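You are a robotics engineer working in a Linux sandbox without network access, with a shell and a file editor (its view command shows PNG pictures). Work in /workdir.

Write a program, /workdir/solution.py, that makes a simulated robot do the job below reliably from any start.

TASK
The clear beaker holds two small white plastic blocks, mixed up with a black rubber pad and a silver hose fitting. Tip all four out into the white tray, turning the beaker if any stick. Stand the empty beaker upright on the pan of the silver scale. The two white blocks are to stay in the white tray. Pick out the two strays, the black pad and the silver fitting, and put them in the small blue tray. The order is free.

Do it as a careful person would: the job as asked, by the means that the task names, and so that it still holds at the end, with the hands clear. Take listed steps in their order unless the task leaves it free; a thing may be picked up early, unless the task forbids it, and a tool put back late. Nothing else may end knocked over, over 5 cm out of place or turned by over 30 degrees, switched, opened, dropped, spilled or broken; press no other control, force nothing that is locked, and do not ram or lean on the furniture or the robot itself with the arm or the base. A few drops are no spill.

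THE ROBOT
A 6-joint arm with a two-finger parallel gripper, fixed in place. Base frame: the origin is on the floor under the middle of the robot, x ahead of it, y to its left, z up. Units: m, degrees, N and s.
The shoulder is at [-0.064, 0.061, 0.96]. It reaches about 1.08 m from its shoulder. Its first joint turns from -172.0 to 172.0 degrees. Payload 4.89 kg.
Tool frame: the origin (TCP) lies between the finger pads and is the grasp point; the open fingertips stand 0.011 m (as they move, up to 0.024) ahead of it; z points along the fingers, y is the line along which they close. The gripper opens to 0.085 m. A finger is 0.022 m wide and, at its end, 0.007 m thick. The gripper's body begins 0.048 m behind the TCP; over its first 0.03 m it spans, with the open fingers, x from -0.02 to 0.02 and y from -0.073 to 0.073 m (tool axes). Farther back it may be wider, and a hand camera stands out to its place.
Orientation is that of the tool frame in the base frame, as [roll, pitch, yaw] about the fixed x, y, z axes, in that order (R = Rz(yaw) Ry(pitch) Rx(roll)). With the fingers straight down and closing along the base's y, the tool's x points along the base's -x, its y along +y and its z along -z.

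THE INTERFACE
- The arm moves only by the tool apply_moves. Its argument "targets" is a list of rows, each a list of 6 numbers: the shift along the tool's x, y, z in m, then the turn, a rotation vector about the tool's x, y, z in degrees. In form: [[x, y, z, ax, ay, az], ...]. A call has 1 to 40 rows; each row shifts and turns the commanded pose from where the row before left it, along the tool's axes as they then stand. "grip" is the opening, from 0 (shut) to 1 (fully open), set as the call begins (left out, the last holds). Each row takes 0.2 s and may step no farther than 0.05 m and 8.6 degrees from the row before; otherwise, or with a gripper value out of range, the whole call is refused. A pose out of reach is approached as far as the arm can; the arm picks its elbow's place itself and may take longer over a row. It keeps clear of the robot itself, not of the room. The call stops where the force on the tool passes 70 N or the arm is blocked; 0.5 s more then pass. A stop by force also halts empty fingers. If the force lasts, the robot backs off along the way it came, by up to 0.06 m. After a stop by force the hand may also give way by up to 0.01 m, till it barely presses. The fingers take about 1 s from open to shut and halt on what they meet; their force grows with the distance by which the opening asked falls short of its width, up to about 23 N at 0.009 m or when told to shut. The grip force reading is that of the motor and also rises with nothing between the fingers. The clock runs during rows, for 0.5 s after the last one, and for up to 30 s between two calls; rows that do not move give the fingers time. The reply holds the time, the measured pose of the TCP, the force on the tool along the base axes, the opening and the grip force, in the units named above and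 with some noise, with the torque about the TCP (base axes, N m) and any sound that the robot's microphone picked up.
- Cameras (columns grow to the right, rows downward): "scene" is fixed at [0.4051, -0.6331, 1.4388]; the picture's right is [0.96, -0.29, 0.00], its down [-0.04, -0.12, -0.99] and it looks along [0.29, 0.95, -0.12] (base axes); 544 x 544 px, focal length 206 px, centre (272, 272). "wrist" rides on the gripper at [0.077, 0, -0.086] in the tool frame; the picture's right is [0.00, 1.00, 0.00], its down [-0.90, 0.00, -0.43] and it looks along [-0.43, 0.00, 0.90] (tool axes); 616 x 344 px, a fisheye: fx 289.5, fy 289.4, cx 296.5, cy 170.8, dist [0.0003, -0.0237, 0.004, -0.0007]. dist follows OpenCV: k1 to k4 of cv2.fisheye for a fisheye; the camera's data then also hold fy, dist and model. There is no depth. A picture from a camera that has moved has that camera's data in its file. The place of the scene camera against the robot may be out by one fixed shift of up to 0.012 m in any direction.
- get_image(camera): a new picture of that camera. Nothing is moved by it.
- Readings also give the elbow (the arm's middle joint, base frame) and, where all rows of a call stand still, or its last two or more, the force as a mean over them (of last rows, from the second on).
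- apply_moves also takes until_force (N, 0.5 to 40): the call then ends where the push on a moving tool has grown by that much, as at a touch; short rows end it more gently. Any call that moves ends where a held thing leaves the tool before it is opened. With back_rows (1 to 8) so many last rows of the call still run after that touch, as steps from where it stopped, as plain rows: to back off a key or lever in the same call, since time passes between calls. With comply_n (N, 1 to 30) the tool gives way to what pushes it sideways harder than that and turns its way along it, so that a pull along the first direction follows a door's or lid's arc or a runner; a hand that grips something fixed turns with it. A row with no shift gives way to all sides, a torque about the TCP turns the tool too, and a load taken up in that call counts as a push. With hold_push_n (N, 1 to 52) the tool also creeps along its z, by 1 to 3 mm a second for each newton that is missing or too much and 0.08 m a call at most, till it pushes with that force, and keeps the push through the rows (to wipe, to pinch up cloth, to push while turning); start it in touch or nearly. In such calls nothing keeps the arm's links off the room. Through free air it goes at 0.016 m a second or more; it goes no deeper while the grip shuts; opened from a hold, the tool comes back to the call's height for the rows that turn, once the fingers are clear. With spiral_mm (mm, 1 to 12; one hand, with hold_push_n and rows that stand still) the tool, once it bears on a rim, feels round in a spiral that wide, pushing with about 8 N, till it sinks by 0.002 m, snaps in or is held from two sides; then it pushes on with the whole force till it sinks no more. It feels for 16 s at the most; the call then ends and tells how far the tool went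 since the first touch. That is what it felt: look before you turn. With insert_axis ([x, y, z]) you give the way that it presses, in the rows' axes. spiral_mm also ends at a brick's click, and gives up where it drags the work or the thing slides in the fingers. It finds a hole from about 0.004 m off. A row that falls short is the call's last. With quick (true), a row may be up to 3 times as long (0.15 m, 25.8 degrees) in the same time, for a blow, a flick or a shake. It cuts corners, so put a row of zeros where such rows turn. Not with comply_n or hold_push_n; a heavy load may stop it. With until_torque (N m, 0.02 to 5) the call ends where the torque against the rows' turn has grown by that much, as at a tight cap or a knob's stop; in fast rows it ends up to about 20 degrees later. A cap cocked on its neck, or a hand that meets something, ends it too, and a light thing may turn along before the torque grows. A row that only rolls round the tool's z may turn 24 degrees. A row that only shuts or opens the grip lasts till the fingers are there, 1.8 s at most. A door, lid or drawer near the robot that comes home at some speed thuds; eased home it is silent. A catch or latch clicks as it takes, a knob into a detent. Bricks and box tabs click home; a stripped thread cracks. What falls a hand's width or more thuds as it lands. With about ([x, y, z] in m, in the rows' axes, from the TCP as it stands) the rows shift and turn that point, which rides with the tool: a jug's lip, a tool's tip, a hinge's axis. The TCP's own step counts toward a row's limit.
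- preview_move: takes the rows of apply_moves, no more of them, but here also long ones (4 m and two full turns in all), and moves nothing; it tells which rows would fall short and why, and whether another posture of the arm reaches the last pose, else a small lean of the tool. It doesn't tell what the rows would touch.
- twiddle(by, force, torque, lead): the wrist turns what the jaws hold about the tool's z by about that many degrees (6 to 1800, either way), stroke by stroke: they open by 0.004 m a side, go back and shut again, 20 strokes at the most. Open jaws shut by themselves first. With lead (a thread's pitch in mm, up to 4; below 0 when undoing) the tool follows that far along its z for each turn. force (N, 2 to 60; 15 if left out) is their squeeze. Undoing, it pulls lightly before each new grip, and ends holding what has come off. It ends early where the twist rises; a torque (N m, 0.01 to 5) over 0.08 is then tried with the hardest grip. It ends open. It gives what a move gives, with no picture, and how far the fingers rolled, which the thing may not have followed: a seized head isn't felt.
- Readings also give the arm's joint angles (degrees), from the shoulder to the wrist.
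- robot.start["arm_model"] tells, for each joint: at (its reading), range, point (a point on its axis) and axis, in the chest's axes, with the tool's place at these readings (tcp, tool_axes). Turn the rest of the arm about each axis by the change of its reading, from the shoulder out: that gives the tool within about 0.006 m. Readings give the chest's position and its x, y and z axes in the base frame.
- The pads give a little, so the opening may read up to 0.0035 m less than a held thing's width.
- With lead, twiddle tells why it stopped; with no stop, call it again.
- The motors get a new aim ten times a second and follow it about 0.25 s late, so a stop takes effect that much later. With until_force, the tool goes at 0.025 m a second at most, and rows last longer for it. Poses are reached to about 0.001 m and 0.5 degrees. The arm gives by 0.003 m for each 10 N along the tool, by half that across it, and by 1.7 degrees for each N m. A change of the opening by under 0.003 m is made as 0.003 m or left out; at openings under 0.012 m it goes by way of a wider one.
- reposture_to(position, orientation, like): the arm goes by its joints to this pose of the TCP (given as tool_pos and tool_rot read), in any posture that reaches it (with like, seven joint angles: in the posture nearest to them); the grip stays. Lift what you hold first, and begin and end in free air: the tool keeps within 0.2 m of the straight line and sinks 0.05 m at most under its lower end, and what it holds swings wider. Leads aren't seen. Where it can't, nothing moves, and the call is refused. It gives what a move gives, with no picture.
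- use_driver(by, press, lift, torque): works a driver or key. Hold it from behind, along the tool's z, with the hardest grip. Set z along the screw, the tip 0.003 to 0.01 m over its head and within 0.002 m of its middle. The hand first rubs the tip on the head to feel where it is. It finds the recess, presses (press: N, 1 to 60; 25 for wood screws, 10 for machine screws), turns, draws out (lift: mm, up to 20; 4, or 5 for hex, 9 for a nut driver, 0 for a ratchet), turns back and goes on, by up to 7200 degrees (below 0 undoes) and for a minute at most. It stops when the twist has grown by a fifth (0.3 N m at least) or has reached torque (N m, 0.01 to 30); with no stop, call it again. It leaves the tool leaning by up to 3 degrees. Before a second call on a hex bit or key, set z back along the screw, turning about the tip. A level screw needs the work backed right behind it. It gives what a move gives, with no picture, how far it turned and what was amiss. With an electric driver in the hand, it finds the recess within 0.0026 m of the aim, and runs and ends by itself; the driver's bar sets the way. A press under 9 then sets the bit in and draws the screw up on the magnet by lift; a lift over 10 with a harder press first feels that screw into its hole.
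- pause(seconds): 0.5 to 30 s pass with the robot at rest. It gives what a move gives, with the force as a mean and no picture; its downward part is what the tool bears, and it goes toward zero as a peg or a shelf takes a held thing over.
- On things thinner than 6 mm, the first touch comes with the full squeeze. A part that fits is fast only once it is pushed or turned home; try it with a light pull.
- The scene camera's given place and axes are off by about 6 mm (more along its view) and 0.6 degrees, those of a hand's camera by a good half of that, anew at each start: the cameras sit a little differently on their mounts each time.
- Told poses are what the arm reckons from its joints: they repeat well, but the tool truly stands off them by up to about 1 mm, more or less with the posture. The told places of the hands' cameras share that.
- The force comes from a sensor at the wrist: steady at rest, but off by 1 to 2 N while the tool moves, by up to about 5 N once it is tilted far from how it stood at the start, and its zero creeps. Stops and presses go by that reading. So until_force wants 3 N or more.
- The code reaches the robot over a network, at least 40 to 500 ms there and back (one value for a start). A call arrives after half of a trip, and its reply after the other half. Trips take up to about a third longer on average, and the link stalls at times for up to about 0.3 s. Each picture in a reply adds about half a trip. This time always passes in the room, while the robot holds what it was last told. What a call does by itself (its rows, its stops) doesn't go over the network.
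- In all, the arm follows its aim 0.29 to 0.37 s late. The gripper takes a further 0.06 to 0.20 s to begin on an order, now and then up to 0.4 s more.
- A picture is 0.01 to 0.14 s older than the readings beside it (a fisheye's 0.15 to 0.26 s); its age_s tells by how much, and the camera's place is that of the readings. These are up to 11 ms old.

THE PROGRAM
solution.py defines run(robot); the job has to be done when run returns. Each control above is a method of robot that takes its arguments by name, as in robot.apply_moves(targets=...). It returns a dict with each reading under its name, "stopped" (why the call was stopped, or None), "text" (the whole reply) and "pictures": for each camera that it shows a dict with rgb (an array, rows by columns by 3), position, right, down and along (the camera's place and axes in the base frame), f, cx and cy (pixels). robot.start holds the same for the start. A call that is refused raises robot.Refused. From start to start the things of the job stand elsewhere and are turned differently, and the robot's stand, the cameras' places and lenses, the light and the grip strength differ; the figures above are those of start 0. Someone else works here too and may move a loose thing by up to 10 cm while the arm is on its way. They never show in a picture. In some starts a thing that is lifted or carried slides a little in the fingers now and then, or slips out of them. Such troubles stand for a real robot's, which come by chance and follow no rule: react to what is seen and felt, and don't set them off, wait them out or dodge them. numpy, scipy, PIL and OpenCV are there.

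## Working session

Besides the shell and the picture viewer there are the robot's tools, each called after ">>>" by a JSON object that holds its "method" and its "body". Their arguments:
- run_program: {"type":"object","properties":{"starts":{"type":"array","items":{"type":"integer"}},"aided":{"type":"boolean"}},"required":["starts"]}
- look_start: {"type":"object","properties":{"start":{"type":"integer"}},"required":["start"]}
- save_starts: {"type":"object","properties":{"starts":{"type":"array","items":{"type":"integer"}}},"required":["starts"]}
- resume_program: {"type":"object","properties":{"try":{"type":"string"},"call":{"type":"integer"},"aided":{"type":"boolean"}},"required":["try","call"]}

Start 0 reads:
t: 0.0
tool_pos: [0.1454, 0.4761, 1.1968]
tool_rot: [180.0, 0.0, 180.0]
ft_force: [0.0, 0.0, 0.0]
torque: [0.0, 0.0, 0.0]
width: 0.0851
finger_force: 0.1
joint angles: [63.7, -3.2, 0.0, 85.2, 82.0, 90.0, 63.7]
elbow: [0.0431, -0.018, 1.3839]
chest position: [0.0001, -0.0, 0.9599]
chest axes: [[1.0, 0.0, 0.0], [0.0, 1.0, 0.0], [0.0, 0.0, 1.0]]
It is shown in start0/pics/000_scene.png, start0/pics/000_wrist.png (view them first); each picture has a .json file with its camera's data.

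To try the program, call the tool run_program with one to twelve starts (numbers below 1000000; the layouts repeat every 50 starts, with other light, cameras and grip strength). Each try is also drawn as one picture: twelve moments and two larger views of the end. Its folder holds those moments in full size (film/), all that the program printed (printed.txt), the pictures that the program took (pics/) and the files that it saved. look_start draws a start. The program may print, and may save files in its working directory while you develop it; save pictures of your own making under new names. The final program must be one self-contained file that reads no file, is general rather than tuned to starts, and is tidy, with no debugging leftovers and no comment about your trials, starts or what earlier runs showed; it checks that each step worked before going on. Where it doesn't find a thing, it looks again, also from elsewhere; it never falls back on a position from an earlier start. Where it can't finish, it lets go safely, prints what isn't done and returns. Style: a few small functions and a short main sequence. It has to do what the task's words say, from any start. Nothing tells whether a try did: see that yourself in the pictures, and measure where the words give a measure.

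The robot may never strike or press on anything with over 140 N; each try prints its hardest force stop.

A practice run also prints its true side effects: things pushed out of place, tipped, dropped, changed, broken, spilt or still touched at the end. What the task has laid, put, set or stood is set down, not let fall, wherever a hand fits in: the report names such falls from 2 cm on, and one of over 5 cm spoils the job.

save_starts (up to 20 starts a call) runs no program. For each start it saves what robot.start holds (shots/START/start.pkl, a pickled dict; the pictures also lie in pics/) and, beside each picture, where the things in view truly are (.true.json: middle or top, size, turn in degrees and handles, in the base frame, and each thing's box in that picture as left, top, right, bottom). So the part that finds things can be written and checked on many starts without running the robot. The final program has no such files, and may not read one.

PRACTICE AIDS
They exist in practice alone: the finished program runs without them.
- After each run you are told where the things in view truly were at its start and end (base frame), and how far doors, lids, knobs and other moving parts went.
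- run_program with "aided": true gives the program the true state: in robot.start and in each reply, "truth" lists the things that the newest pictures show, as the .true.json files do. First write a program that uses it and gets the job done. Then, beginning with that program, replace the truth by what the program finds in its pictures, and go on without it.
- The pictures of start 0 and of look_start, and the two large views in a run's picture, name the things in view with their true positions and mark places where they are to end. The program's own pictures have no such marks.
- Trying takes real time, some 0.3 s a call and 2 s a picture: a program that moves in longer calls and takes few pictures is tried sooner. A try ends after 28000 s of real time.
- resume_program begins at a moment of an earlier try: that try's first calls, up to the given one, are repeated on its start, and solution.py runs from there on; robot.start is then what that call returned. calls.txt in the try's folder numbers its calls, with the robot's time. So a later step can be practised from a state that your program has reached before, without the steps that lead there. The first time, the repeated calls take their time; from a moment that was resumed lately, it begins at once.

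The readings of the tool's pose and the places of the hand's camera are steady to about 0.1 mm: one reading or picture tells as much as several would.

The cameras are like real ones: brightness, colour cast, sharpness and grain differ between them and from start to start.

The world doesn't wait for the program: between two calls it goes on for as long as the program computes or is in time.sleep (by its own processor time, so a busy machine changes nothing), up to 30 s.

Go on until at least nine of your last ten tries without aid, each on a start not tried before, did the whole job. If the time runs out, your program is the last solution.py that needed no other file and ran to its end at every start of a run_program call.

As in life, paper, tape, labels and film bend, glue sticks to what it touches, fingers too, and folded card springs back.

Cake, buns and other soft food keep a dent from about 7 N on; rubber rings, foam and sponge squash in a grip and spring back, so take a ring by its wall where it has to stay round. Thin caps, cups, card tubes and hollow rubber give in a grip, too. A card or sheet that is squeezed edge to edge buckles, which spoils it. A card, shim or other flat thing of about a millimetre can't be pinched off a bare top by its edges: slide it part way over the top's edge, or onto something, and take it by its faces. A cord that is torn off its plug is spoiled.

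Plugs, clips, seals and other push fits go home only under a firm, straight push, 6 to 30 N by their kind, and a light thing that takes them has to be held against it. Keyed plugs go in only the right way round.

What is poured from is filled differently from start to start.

```bash
cd /workdir; ls -laR . | head -50; cat start0/pics/*.json; nproc; python3 -c "import cv2, scipy, numpy; print(cv2.__version__, scipy.__version__, numpy.__version__)"; pip list 2>/dev/null
```

```text
.:
total 16
drwxr-xr-x  4 agent agent 4096 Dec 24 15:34 .
drwxr-xr-x 22 root  root  4096 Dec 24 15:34 ..
drwxr-xr-x  2 agent agent 4096 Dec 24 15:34 pics
drwxr-xr-x  3 agent agent 4096 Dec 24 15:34 start0

./pics:
total 8
drwxr-xr-x 2 agent agent 4096 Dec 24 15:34 .
drwxr-xr-x 4 agent agent 4096 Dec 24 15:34 ..

./start0:
total 12
drwxr-xr-x 3 agent agent 4096 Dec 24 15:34 .
drwxr-xr-x 4 agent agent 4096 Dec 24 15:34 ..
drwxr-xr-x 2 agent agent 4096 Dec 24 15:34 pics

./start0/pics:
total 780
drwxr-xr-x 2 agent agent   4096 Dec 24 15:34 .
drwxr-xr-x 3 agent agent   4096 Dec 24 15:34 ..
-rw-r--r-- 1 agent agent    199 Jan  1  1970 000_scene.json
-rw-r--r-- 1 agent agent 468373 Jan  1  1970 000_scene.png
-rw-r--r-- 1 agent agent    271 Jan  1  1970 000_wrist.json
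-rw-r--r-- 1 agent agent 309173 Jan  1  1970 000_wrist.png
{"position": [0.4051, -0.6331, 1.4388], "right": [0.9565, -0.2917, 0.0], "down": [-0.0358, -0.1173, -0.9925], "along": [0.2895, 0.9493, -0.1226], "f": 205.7, "cx": 272.0, "cy": 272.0, "age_s": 0.028}{"position": [0.0685, 0.4758, 1.2828], "right": [-0.0001, 1.0, -0.0011], "down": [0.9029, 0.0006, 0.4298], "along": [0.4298, -0.001, -0.9029], "f": 289.5, "cx": 296.5, "cy": 170.8, "fy": 289.4, "dist": [0.0003, -0.0237, 0.004, -0.0007], "model": "fisheye", "age_s": 0.23}2
4.12.0 1.16.1 2.3.5
```

View /workdir/start0/pics/000_scene.png

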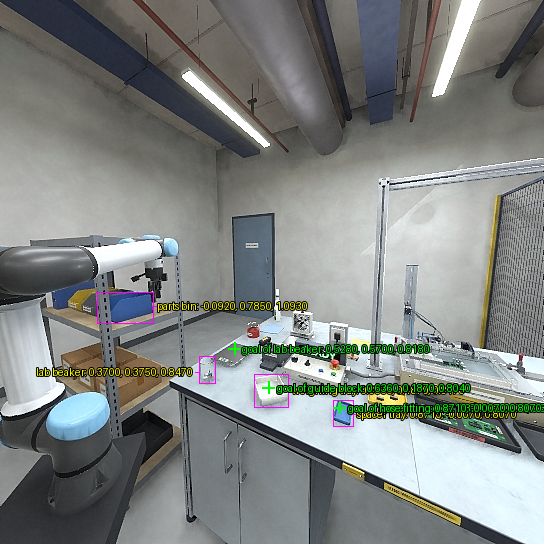

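View /workdir/start0/pics/000_wrist.png

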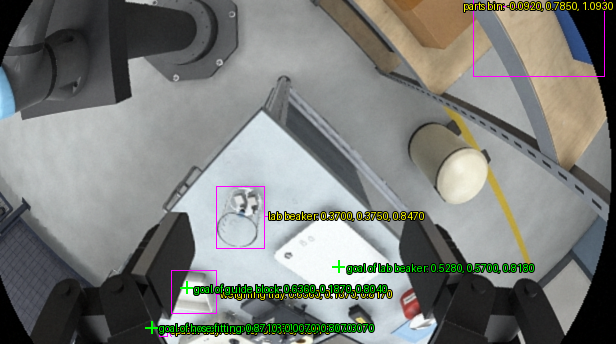

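>>> {"method": "save_starts", "body": {"starts": [0,1,2,3,4,5,6,7,8,9,10,11,12,13,14,15,16,17,18,19]}}

```text
shots/0: start.pkl, pics/000_scene.true.json, pics/000_wrist.true.json
shots/1: start.pkl, pics/000_scene.true.json, pics/000_wrist.true.json
shots/2: start.pkl, pics/000_scene.true.json, pics/000_wrist.true.json
shots/3: start.pkl, pics/000_scene.true.json, pics/000_wrist.true.json
shots/4: start.pkl, pics/000_scene.true.json, pics/000_wrist.true.json
shots/5: start.pkl, pics/000_scene.true.json, pics/000_wrist.true.json
shots/6: start.pkl, pics/000_scene.true.json, pics/000_wrist.true.json
shots/7: start.pkl, pics/000_scene.true.json, pics/000_wrist.true.json
shots/8: start.pkl, pics/000_scene.true.json, pics/000_wrist.true.json
shots/9: start.pkl, pics/000_scene.true.json, pics/000_wrist.true.json
shots/10: start.pkl, pics/000_scene.true.json, pics/000_wrist.true.json
shots/11: start.pkl, pics/000_scene.true.json, pics/000_wrist.true.json
shots/12: start.pkl, pics/000_scene.true.json, pics/000_wrist.true.json
shots/13: start.pkl, pics/000_scene.true.json, pics/000_wrist.true.json
shots/14: start.pkl, pics/000_scene.true.json, pics/000_wrist.true.json
shots/15: start.pkl, pics/000_scene.true.json, pics/000_wrist.true.json
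shots/16: start.pkl, pics/000_scene.true.json, pics/000_wrist.true.json
shots/17: start.pkl, pics/000_scene.true.json, pics/000_wrist.true.json
shots/18: start.pkl, pics/000_scene.true.json, pics/000_wrist.true.json
shots/19: start.pkl, pics/000_scene.true.json, pics/000_wrist.true.json
```

>>> {"method": "look_start", "body": {"start": 1}}

```text
t: 0.0
tool_pos: [0.5201, -0.1646, 1.1412]
tool_rot: [-180.0, 0.0, -180.0]
ft_force: [0.0, 0.0, 0.0]
torque: [0.0, 0.0, 0.0]
width: 0.0851
finger_force: 0.1
joint angles: [-35.6, -2.9, 0.0, 93.1, 90.2, 90.0, -35.6]
elbow: [0.0459, 0.0181, 1.384]
chest position: [0.0001, -0.0, 0.9599]
chest axes: [[1.0, 0.0, 0.0], [0.0, 1.0, 0.0], [0.0, 0.0, 1.0]]
pictures: runs/002_start1/pics/000_scene.png, runs/002_start1/pics/000_wrist.png
```

```bash
cd /workdir; ls -R shots/0; cat shots/0/pics/*.true.json; echo; cat shots/1/pics/*.true.json; python3 -c "
import pickle
d=pickle.load(open('shots/0/start.pkl','rb'))
for k,v in d.items():
    if k!='pictures': print(k,':',v)
for c,p in d['pictures'].items():
    print(c,{k:(v if k!='rgb' else v.shape) for k,v in p.items()})
"
```

```text
shots/0:
pics
start.pkl

shots/0/pics:
000_scene.json
000_scene.png
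000_scene.true.json
000_wrist.json
000_wrist.png
000_wrist.true.json
{"time_s": 0.0, "things": [{"name": "lab beaker", "centre": [0.37, 0.375, 0.847], "size": [0.075, 0.071, 0.095], "yaw": 14.0, "tilt": 0, "foot_top_z": [0.8, 0.895], "box": [199, 356, 215, 383]}, {"name": "weighing tray", "centre": [0.636, 0.187, 0.817], "size": [0.14, 0.12, 0.035], "yaw": -90.0, "tilt": 0, "foot_top_z": [0.8, 0.835], "box": [254, 374, 288, 407]}, {"name": "bench scale pan", "top": [0.528, 0.57, 0.818], "size": [0.146, 0.14], "yaw": -45.0}, {"name": "weighing tray", "top": [0.636, 0.187, 0.804], "size": [0.128, 0.108], "yaw": -90.0}, {"name": "spacer tray", "centre": [0.871, -0.007, 0.807], "size": [0.06, 0.1, 0.015], "yaw": -43.0, "tilt": 0, "foot_top_z": [0.8, 0.815], "box": [333, 400, 353, 426]}, {"name": "parts bin", "centre": [-0.092, 0.785, 1.093], "size": [0.152, 0.23, 0.125], "yaw": 135.0, "tilt": 0, "foot_top_z": [1.031, 1.156], "box": [97, 292, 153, 323]}]}{"time_s": 0.0, "things": [{"name": "lab beaker", "centre": [0.37, 0.375, 0.847], "size": [0.075, 0.071, 0.095], "yaw": 14.0, "tilt": 0, "foot_top_z": [0.8, 0.895], "box": [216, 186, 264, 248]}, {"name": "weighing tray", "centre": [0.636, 0.187, 0.817], "size": [0.14, 0.12, 0.035], "yaw": -90.0, "tilt": 0, "foot_top_z": [0.8, 0.835], "box": [171, 270, 216, 313]}, {"name": "bench scale pan", "top": [0.528, 0.57, 0.818], "size": [0.146, 0.14], "yaw": -45.0}, {"name": "weighing tray", "top": [0.636, 0.187, 0.804], "size": [0.128, 0.108], "yaw": -90.0}, {"name": "spacer tray", "centre": [0.871, -0.007, 0.807], "size": [0.06, 0.1, 0.015], "yaw": -43.0, "tilt": 0, "foot_top_z": [0.8, 0.815], "box": [159, 326, 167, 336]}, {"name": "parts bin", "centre": [-0.092, 0.785, 1.093], "size": [0.152, 0.23, 0.125], "yaw": 135.0, "tilt": 0, "foot_top_z":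 [1.031, 1.156], "box": [473, -111, 604, 76]}]}
{"time_s": 0.0, "things": [{"name": "lab beaker", "centre": [0.501, 0.339, 0.847], "size": [0.075, 0.071, 0.095], "yaw": 27.0, "tilt": 0, "foot_top_z": [0.8, 0.895], "box": [264, 329, 290, 359]}, {"name": "weighing tray", "centre": [0.757, 0.081, 0.817], "size": [0.14, 0.12, 0.035], "yaw": 31.0, "tilt": 0, "foot_top_z": [0.8, 0.835], "box": [245, 240, 284, 272]}, {"name": "bench scale pan", "top": [0.616, 0.555, 0.818], "size": [0.146, 0.14], "yaw": -45.0}, {"name": "guide block", "centre": [0.494, 0.329, 0.809], "size": [0.018, 0.016, 0.01], "yaw": 27.0, "tilt": 0, "foot_top_z": [0.804, 0.814], "box": [277, 343, 283, 350]}, {"name": "weighing tray", "top": [0.757, 0.081, 0.804], "size": [0.128, 0.108], "yaw": 31.0}, {"name": "spacer tray", "centre": [0.939, -0.082, 0.807], "size": [0.06, 0.1, 0.015], "yaw": -98.0, "tilt": 0, "foot_top_z": [0.8, 0.815], "box": [245, 205, 268, 223]}]}{"time_s": 0.0, "things": [{"name": "lab beaker", "centre": [0.501, 0.339, 0.847], "size": [0.075, 0.071, 0.095], "yaw": 27.0, "tilt": 0, "foot_top_z": [0.8, 0.895], "box": [531, 87, 585, 142]}, {"name": "weighing tray", "centre": [0.757, 0.081, 0.817], "size": [0.14, 0.12, 0.035], "yaw": 31.0, "tilt": 0, "foot_top_z": [0.8, 0.835], "box": [382, 181, 462, 254]}, {"name": "bench scale pan", "top": [0.616, 0.555, 0.818], "size": [0.146, 0.14], "yaw": -45.0}, {"name": "guide block", "centre": [0.494, 0.329, 0.809], "size": [0.018, 0.016, 0.01], "yaw": 27.0, "tilt": 0, "foot_top_z": [0.804, 0.814]}, {"name": "weighing tray", "top": [0.757, 0.081, 0.804], "size": [0.128, 0.108], "yaw": 31.0}, {"name": "spacer tray", "centre": [0.939, -0.082, 0.807], "size": [0.06, 0.1, 0.015], "yaw": -98.0, "tilt": 0, "foot_top_z": [0.8, 0.815], "box": [316, 272, 352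, 308]}]}stopped : None
text : t: 0.0
tool_pos: [0.1454, 0.4761, 1.1968]
tool_rot: [180.0, 0.0, 180.0]
ft_force: [0.0, 0.0, 0.0]
torque: [0.0, 0.0, 0.0]
width: 0.0851
finger_force: 0.1
joint angles: [63.7, -3.2, 0.0, 85.2, 82.0, 90.0, 63.7]
elbow: [0.0431, -0.018, 1.3839]
chest position: [0.0001, -0.0, 0.9599]
chest axes: [[1.0, 0.0, 0.0], [0.0, 1.0, 0.0], [0.0, 0.0, 1.0]]
t : 0.0
tool_pos : [0.1454, 0.4761, 1.1968]
tool_rot : [180.0, 0.0, 180.0]
ft_force : [0.0, 0.0, 0.0]
torque : [0.0, 0.0, 0.0]
width : 0.0851
finger_force : 0.1
joint angles : [63.7, -3.2, 0.0, 85.2, 82.0, 90.0, 63.7]
elbow : [0.0431, -0.018, 1.3839]
chest position : [0.0001, -0.0, 0.9599]
chest axes : [[1.0, 0.0, 0.0], [0.0, 1.0, 0.0], [0.0, 0.0, 1.0]]
arm_model : {'at': [63.72, -3.17, 0.0, 85.16, 81.98, 89.97, 63.73], 'range': [[-170.0, 170.0], [-95.0, 112.0], [0.0, 0.0], [2.0, 164.0], [-66.0, 273.0], [-170.0, 170.0], [-175.0, 175.0]], 'point': [[0.06, 0.0, 0.0], [-0.0637, 0.0611, 0.0], [-0.0637, 0.0611, 0.0], [0.0433, -0.018, 0.4244], [0.2152, 0.3301, 0.479], [0.1013, 0.3863, 0.479], [0.1455, 0.476, 0.3789]], 'axis': [[0.0, 0.0, 1.0], [-0.8966, 0.4427, 0.0], [0.0, 0.0, 0.0], [-0.8966, 0.4427, 0.0], [0.8966, -0.4427, 0.0], [-0.4427, -0.8966, 0.0003], [-0.0005, 0.0, -1.0]], 'slides': [False, False, False, False, False, False, False], 'tcp': [0.1455, 0.476, 0.2369], 'tool_axes': [[-1.0, 0.0001, 0.0005], [0.0001, 1.0, 0.0], [-0.0005, 0.0, -1.0]]}
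scene {'position': array([ 0.4051, -0.6331,  1.4388]), 'right': array([ 0.9565, -0.2917,  0.    ]), 'down': array([-0.0358, -0.1173, -0.9925]), 'along': array([ 0.2895,  0.9493, -0.1226]), 'f': 205.7, 'cx': 272.0, 'cy': 272.0, 'age_s': 0.028, 'rgb': (544, 544, 3)}
wrist {'position': array([0.0685, 0.4758, 1.2828]), 'right': array([-1.0e-04,  1.0e+00, -1.1e-03]), 'down': array([9.029e-01, 6.000e-04, 4.298e-01]), 'along': array([ 0.4298, -0.001 , -0.9029]), 'f': 289.5, 'cx': 296.5, 'cy': 170.8, 'fy': 289.4, 'dist': array([ 0.0003, -0.0237,  0.004 , -0.0007]), 'model': 'fisheye', 'age_s': 0.23, 'rgb': (344, 616, 3)}
```

View /workdir/runs/002_start1/pics/000_scene.png

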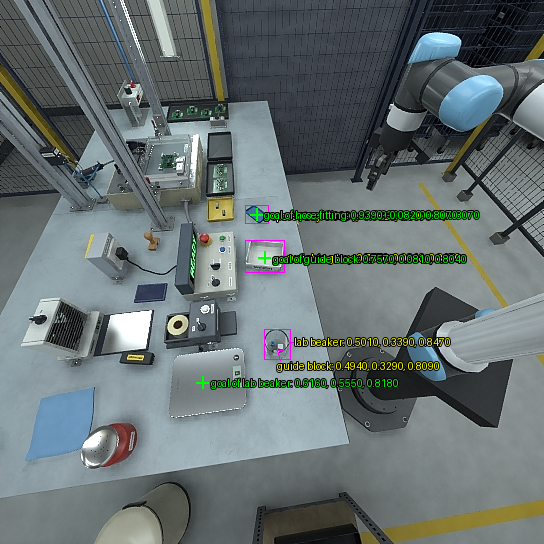

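View /workdir/runs/002_start1/pics/000_wrist.png

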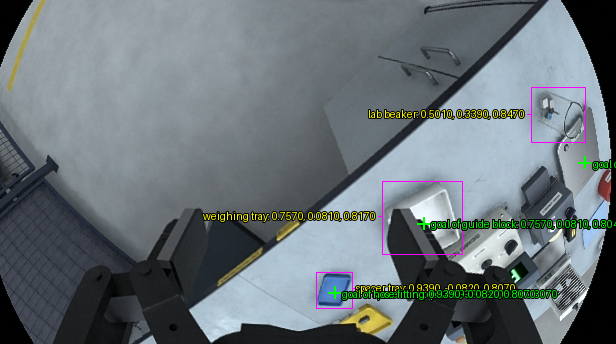

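>>> {"method": "save_starts", "body": {"starts": [20,21,22,23,24,25,26,27,28,29,30,31,32,33,34,35,36,37,38,39]}}

```text
shots/20: start.pkl, pics/000_scene.true.json, pics/000_wrist.true.json
shots/21: start.pkl, pics/000_scene.true.json, pics/000_wrist.true.json
shots/22: start.pkl, pics/000_scene.true.json, pics/000_wrist.true.json
shots/23: start.pkl, pics/000_scene.true.json, pics/000_wrist.true.json
shots/24: start.pkl, pics/000_scene.true.json, pics/000_wrist.true.json
shots/25: start.pkl, pics/000_scene.true.json, pics/000_wrist.true.json
shots/26: start.pkl, pics/000_scene.true.json, pics/000_wrist.true.json
shots/27: start.pkl, pics/000_scene.true.json, pics/000_wrist.true.json
shots/28: start.pkl, pics/000_scene.true.json, pics/000_wrist.true.json
shots/29: start.pkl, pics/000_scene.true.json, pics/000_wrist.true.json
shots/30: start.pkl, pics/000_scene.true.json, pics/000_wrist.true.json
shots/31: start.pkl, pics/000_scene.true.json, pics/000_wrist.true.json
shots/32: start.pkl, pics/000_scene.true.json, pics/000_wrist.true.json
shots/33: start.pkl, pics/000_scene.true.json, pics/000_wrist.true.json
shots/34: start.pkl, pics/000_scene.true.json, pics/000_wrist.true.json
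shots/35: start.pkl, pics/000_scene.true.json, pics/000_wrist.true.json
shots/36: start.pkl, pics/000_scene.true.json, pics/000_wrist.true.json
shots/37: start.pkl, pics/000_scene.true.json, pics/000_wrist.true.json
shots/38: start.pkl, pics/000_scene.true.json, pics/000_wrist.true.json
shots/39: start.pkl, pics/000_scene.true.json, pics/000_wrist.true.json
```

```bash
cd /workdir; cat > tab.py <<'E'
import pickle,json,numpy as np
for s in range(40):
    d=pickle.load(open(f'shots/{s}/start.pkl','rb'))
    th={}
    for c in ('scene','wrist'):
        for t in json.load(open(f'shots/{s}/pics/000_{c}.true.json'))['things']:
            th[(t['name'],'top' in t, tuple(t.get('centre',t.get('top'))))]=t
    p=d['pictures']['scene']
    print(s,'tool',d['tool_pos'],d['tool_rot'],'chest',d['chest position'],'sh',d['arm_model']['point'][:2],'cam',p['position'],p['f'],p['rgb'].shape, 'w',d['pictures']['wrist']['f'],d['pictures']['wrist']['rgb'].shape)
    for k,t in th.items():
        print('     ',k[0],k[2],t['size'],t['yaw'],t.get('tilt'))
E
python3 tab.py | head -330
```

```text
0 tool [0.1454, 0.4761, 1.1968] [180.0, 0.0, 180.0] chest [0.0001, -0.0, 0.9599] sh [[0.06, 0.0, 0.0], [-0.0637, 0.0611, 0.0]] cam [ 0.4051 -0.6331  1.4388] 205.7 (544, 544, 3) w 289.5 (344, 616, 3)
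      lab beaker (0.37, 0.375, 0.847) [0.075, 0.071, 0.095] 14.0 0
      weighing tray (0.636, 0.187, 0.817) [0.14, 0.12, 0.035] -90.0 0
      bench scale pan (0.528, 0.57, 0.818) [0.146, 0.14] -45.0 None
      weighing tray (0.636, 0.187, 0.804) [0.128, 0.108] -90.0 None
      spacer tray (0.871, -0.007, 0.807) [0.06, 0.1, 0.015] -43.0 0
      parts bin (-0.092, 0.785, 1.093) [0.152, 0.23, 0.125] 135.0 0
1 tool [0.5201, -0.1646, 1.1412] [-180.0, 0.0, -180.0] chest [0.0001, -0.0, 0.9599] sh [[0.06, 0.0, 0.0], [0.1403, 0.1122, 0.0]] cam [0.4057 0.4927 1.5857] 230.5 (544, 544, 3) w 289.5 (344, 616, 3)
      lab beaker (0.501, 0.339, 0.847) [0.075, 0.071, 0.095] 27.0 0
      weighing tray (0.757, 0.081, 0.817) [0.14, 0.12, 0.035] 31.0 0
      bench scale pan (0.616, 0.555, 0.818) [0.146, 0.14] -45.0 None
      guide block (0.494, 0.329, 0.809) [0.018, 0.016, 0.01] 27.0 0
      weighing tray (0.757, 0.081, 0.804) [0.128, 0.108] 31.0 None
      spacer tray (0.939, -0.082, 0.807) [0.06, 0.1, 0.015] -98.0 0
2 tool [0.5511, -0.1019, 1.1617] [180.0, 0.0, 180.0] chest [-0.0001, 0.0001, 0.9601] sh [[0.06, 0.0, 0.0], [0.1231, 0.1227, 0.0]] cam [ 0.4056 -0.6376  1.4294] 271.8 (544, 544, 3) w 289.5 (344, 616, 3)
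      lab beaker (0.506, 0.361, 0.847) [0.075, 0.071, 0.095] -36.0 0
      weighing tray (0.818, 0.132, 0.817) [0.14, 0.12, 0.035] 53.0 0
      bench scale pan (0.561, 0.603, 0.818) [0.146, 0.14] -45.0 None
      weighing tray (0.818, 0.132, 0.804) [0.128, 0.108] 53.0 None
      spacer tray (0.892, -0.072, 0.807) [0.06, 0.1, 0.015] -164.0 0
3 tool [0.5205, 0.2079, 1.1196] [-180.0, 0.0, 180.0] chest [0.0, -0.0, 0.9601] sh [[0.06, 0.0, 0.0], [0.0386, 0.1363, 0.0]] cam [ 0.231  -0.6398  1.4313] 243.7 (544, 544, 3) w 289.5 (344, 616, 3)
      lab beaker (0.52, 0.187, 0.847) [0.075, 0.071, 0.095] -81.0 0
      weighing tray (0.759, 0.005, 0.817) [0.14, 0.12, 0.035] 34.0 0
      bench scale pan (0.578, 0.479, 0.818) [0.146, 0.14] -45.0 None
      guide block (0.513, 0.197, 0.809) [0.018, 0.016, 0.01] -81.0 0
      weighing tray (0.759, 0.005, 0.804) [0.128, 0.108] 34.0 None
      guide block (0.537, 0.192, 0.809) [0.018, 0.016, 0.01] -81.0 0
      spare clamp pad (0.539, 0.175, 0.819) [0.014, 0.014, 0.03] -81.0 0
      spacer tray (1.022, -0.301, 0.807) [0.06, 0.1, 0.015] -131.0 0
      hose fitting (0.514, 0.172, 0.815) [0.016, 0.014, 0.023] -81.0 0Traceback (most recent call last):
  File "/workdir/tab.py", line 11, in <module>
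    print('     ',k[0],k[2],t['size'],t['yaw'],t.get('tilt'))
                            ~^^^^^^^^
KeyError: 'size'
```

```bash
cd /workdir; mkdir -p tmp; python3 -c "
from PIL import Image
for k in range(2):
    W=Image.new('RGB',(544*4,544*3))
    for i in range(12):
        W.paste(Image.open(f'shots/{k*12+i}/pics/000_scene.png').resize((544,544)),(544*(i%4),544*(i//4)))
    W.save(f'tmp/scene{k}.jpg',quality=90)
W=Image.new('RGB',(616*3,344*5))
for i in range(15):
    W.paste(Image.open(f'shots/{i}/pics/000_wrist.png').resize((616,344)),(616*(i%3),344*(i//3)))
W.save('tmp/wrist0.jpg',quality=90)
"
```

```text
(no output)
```

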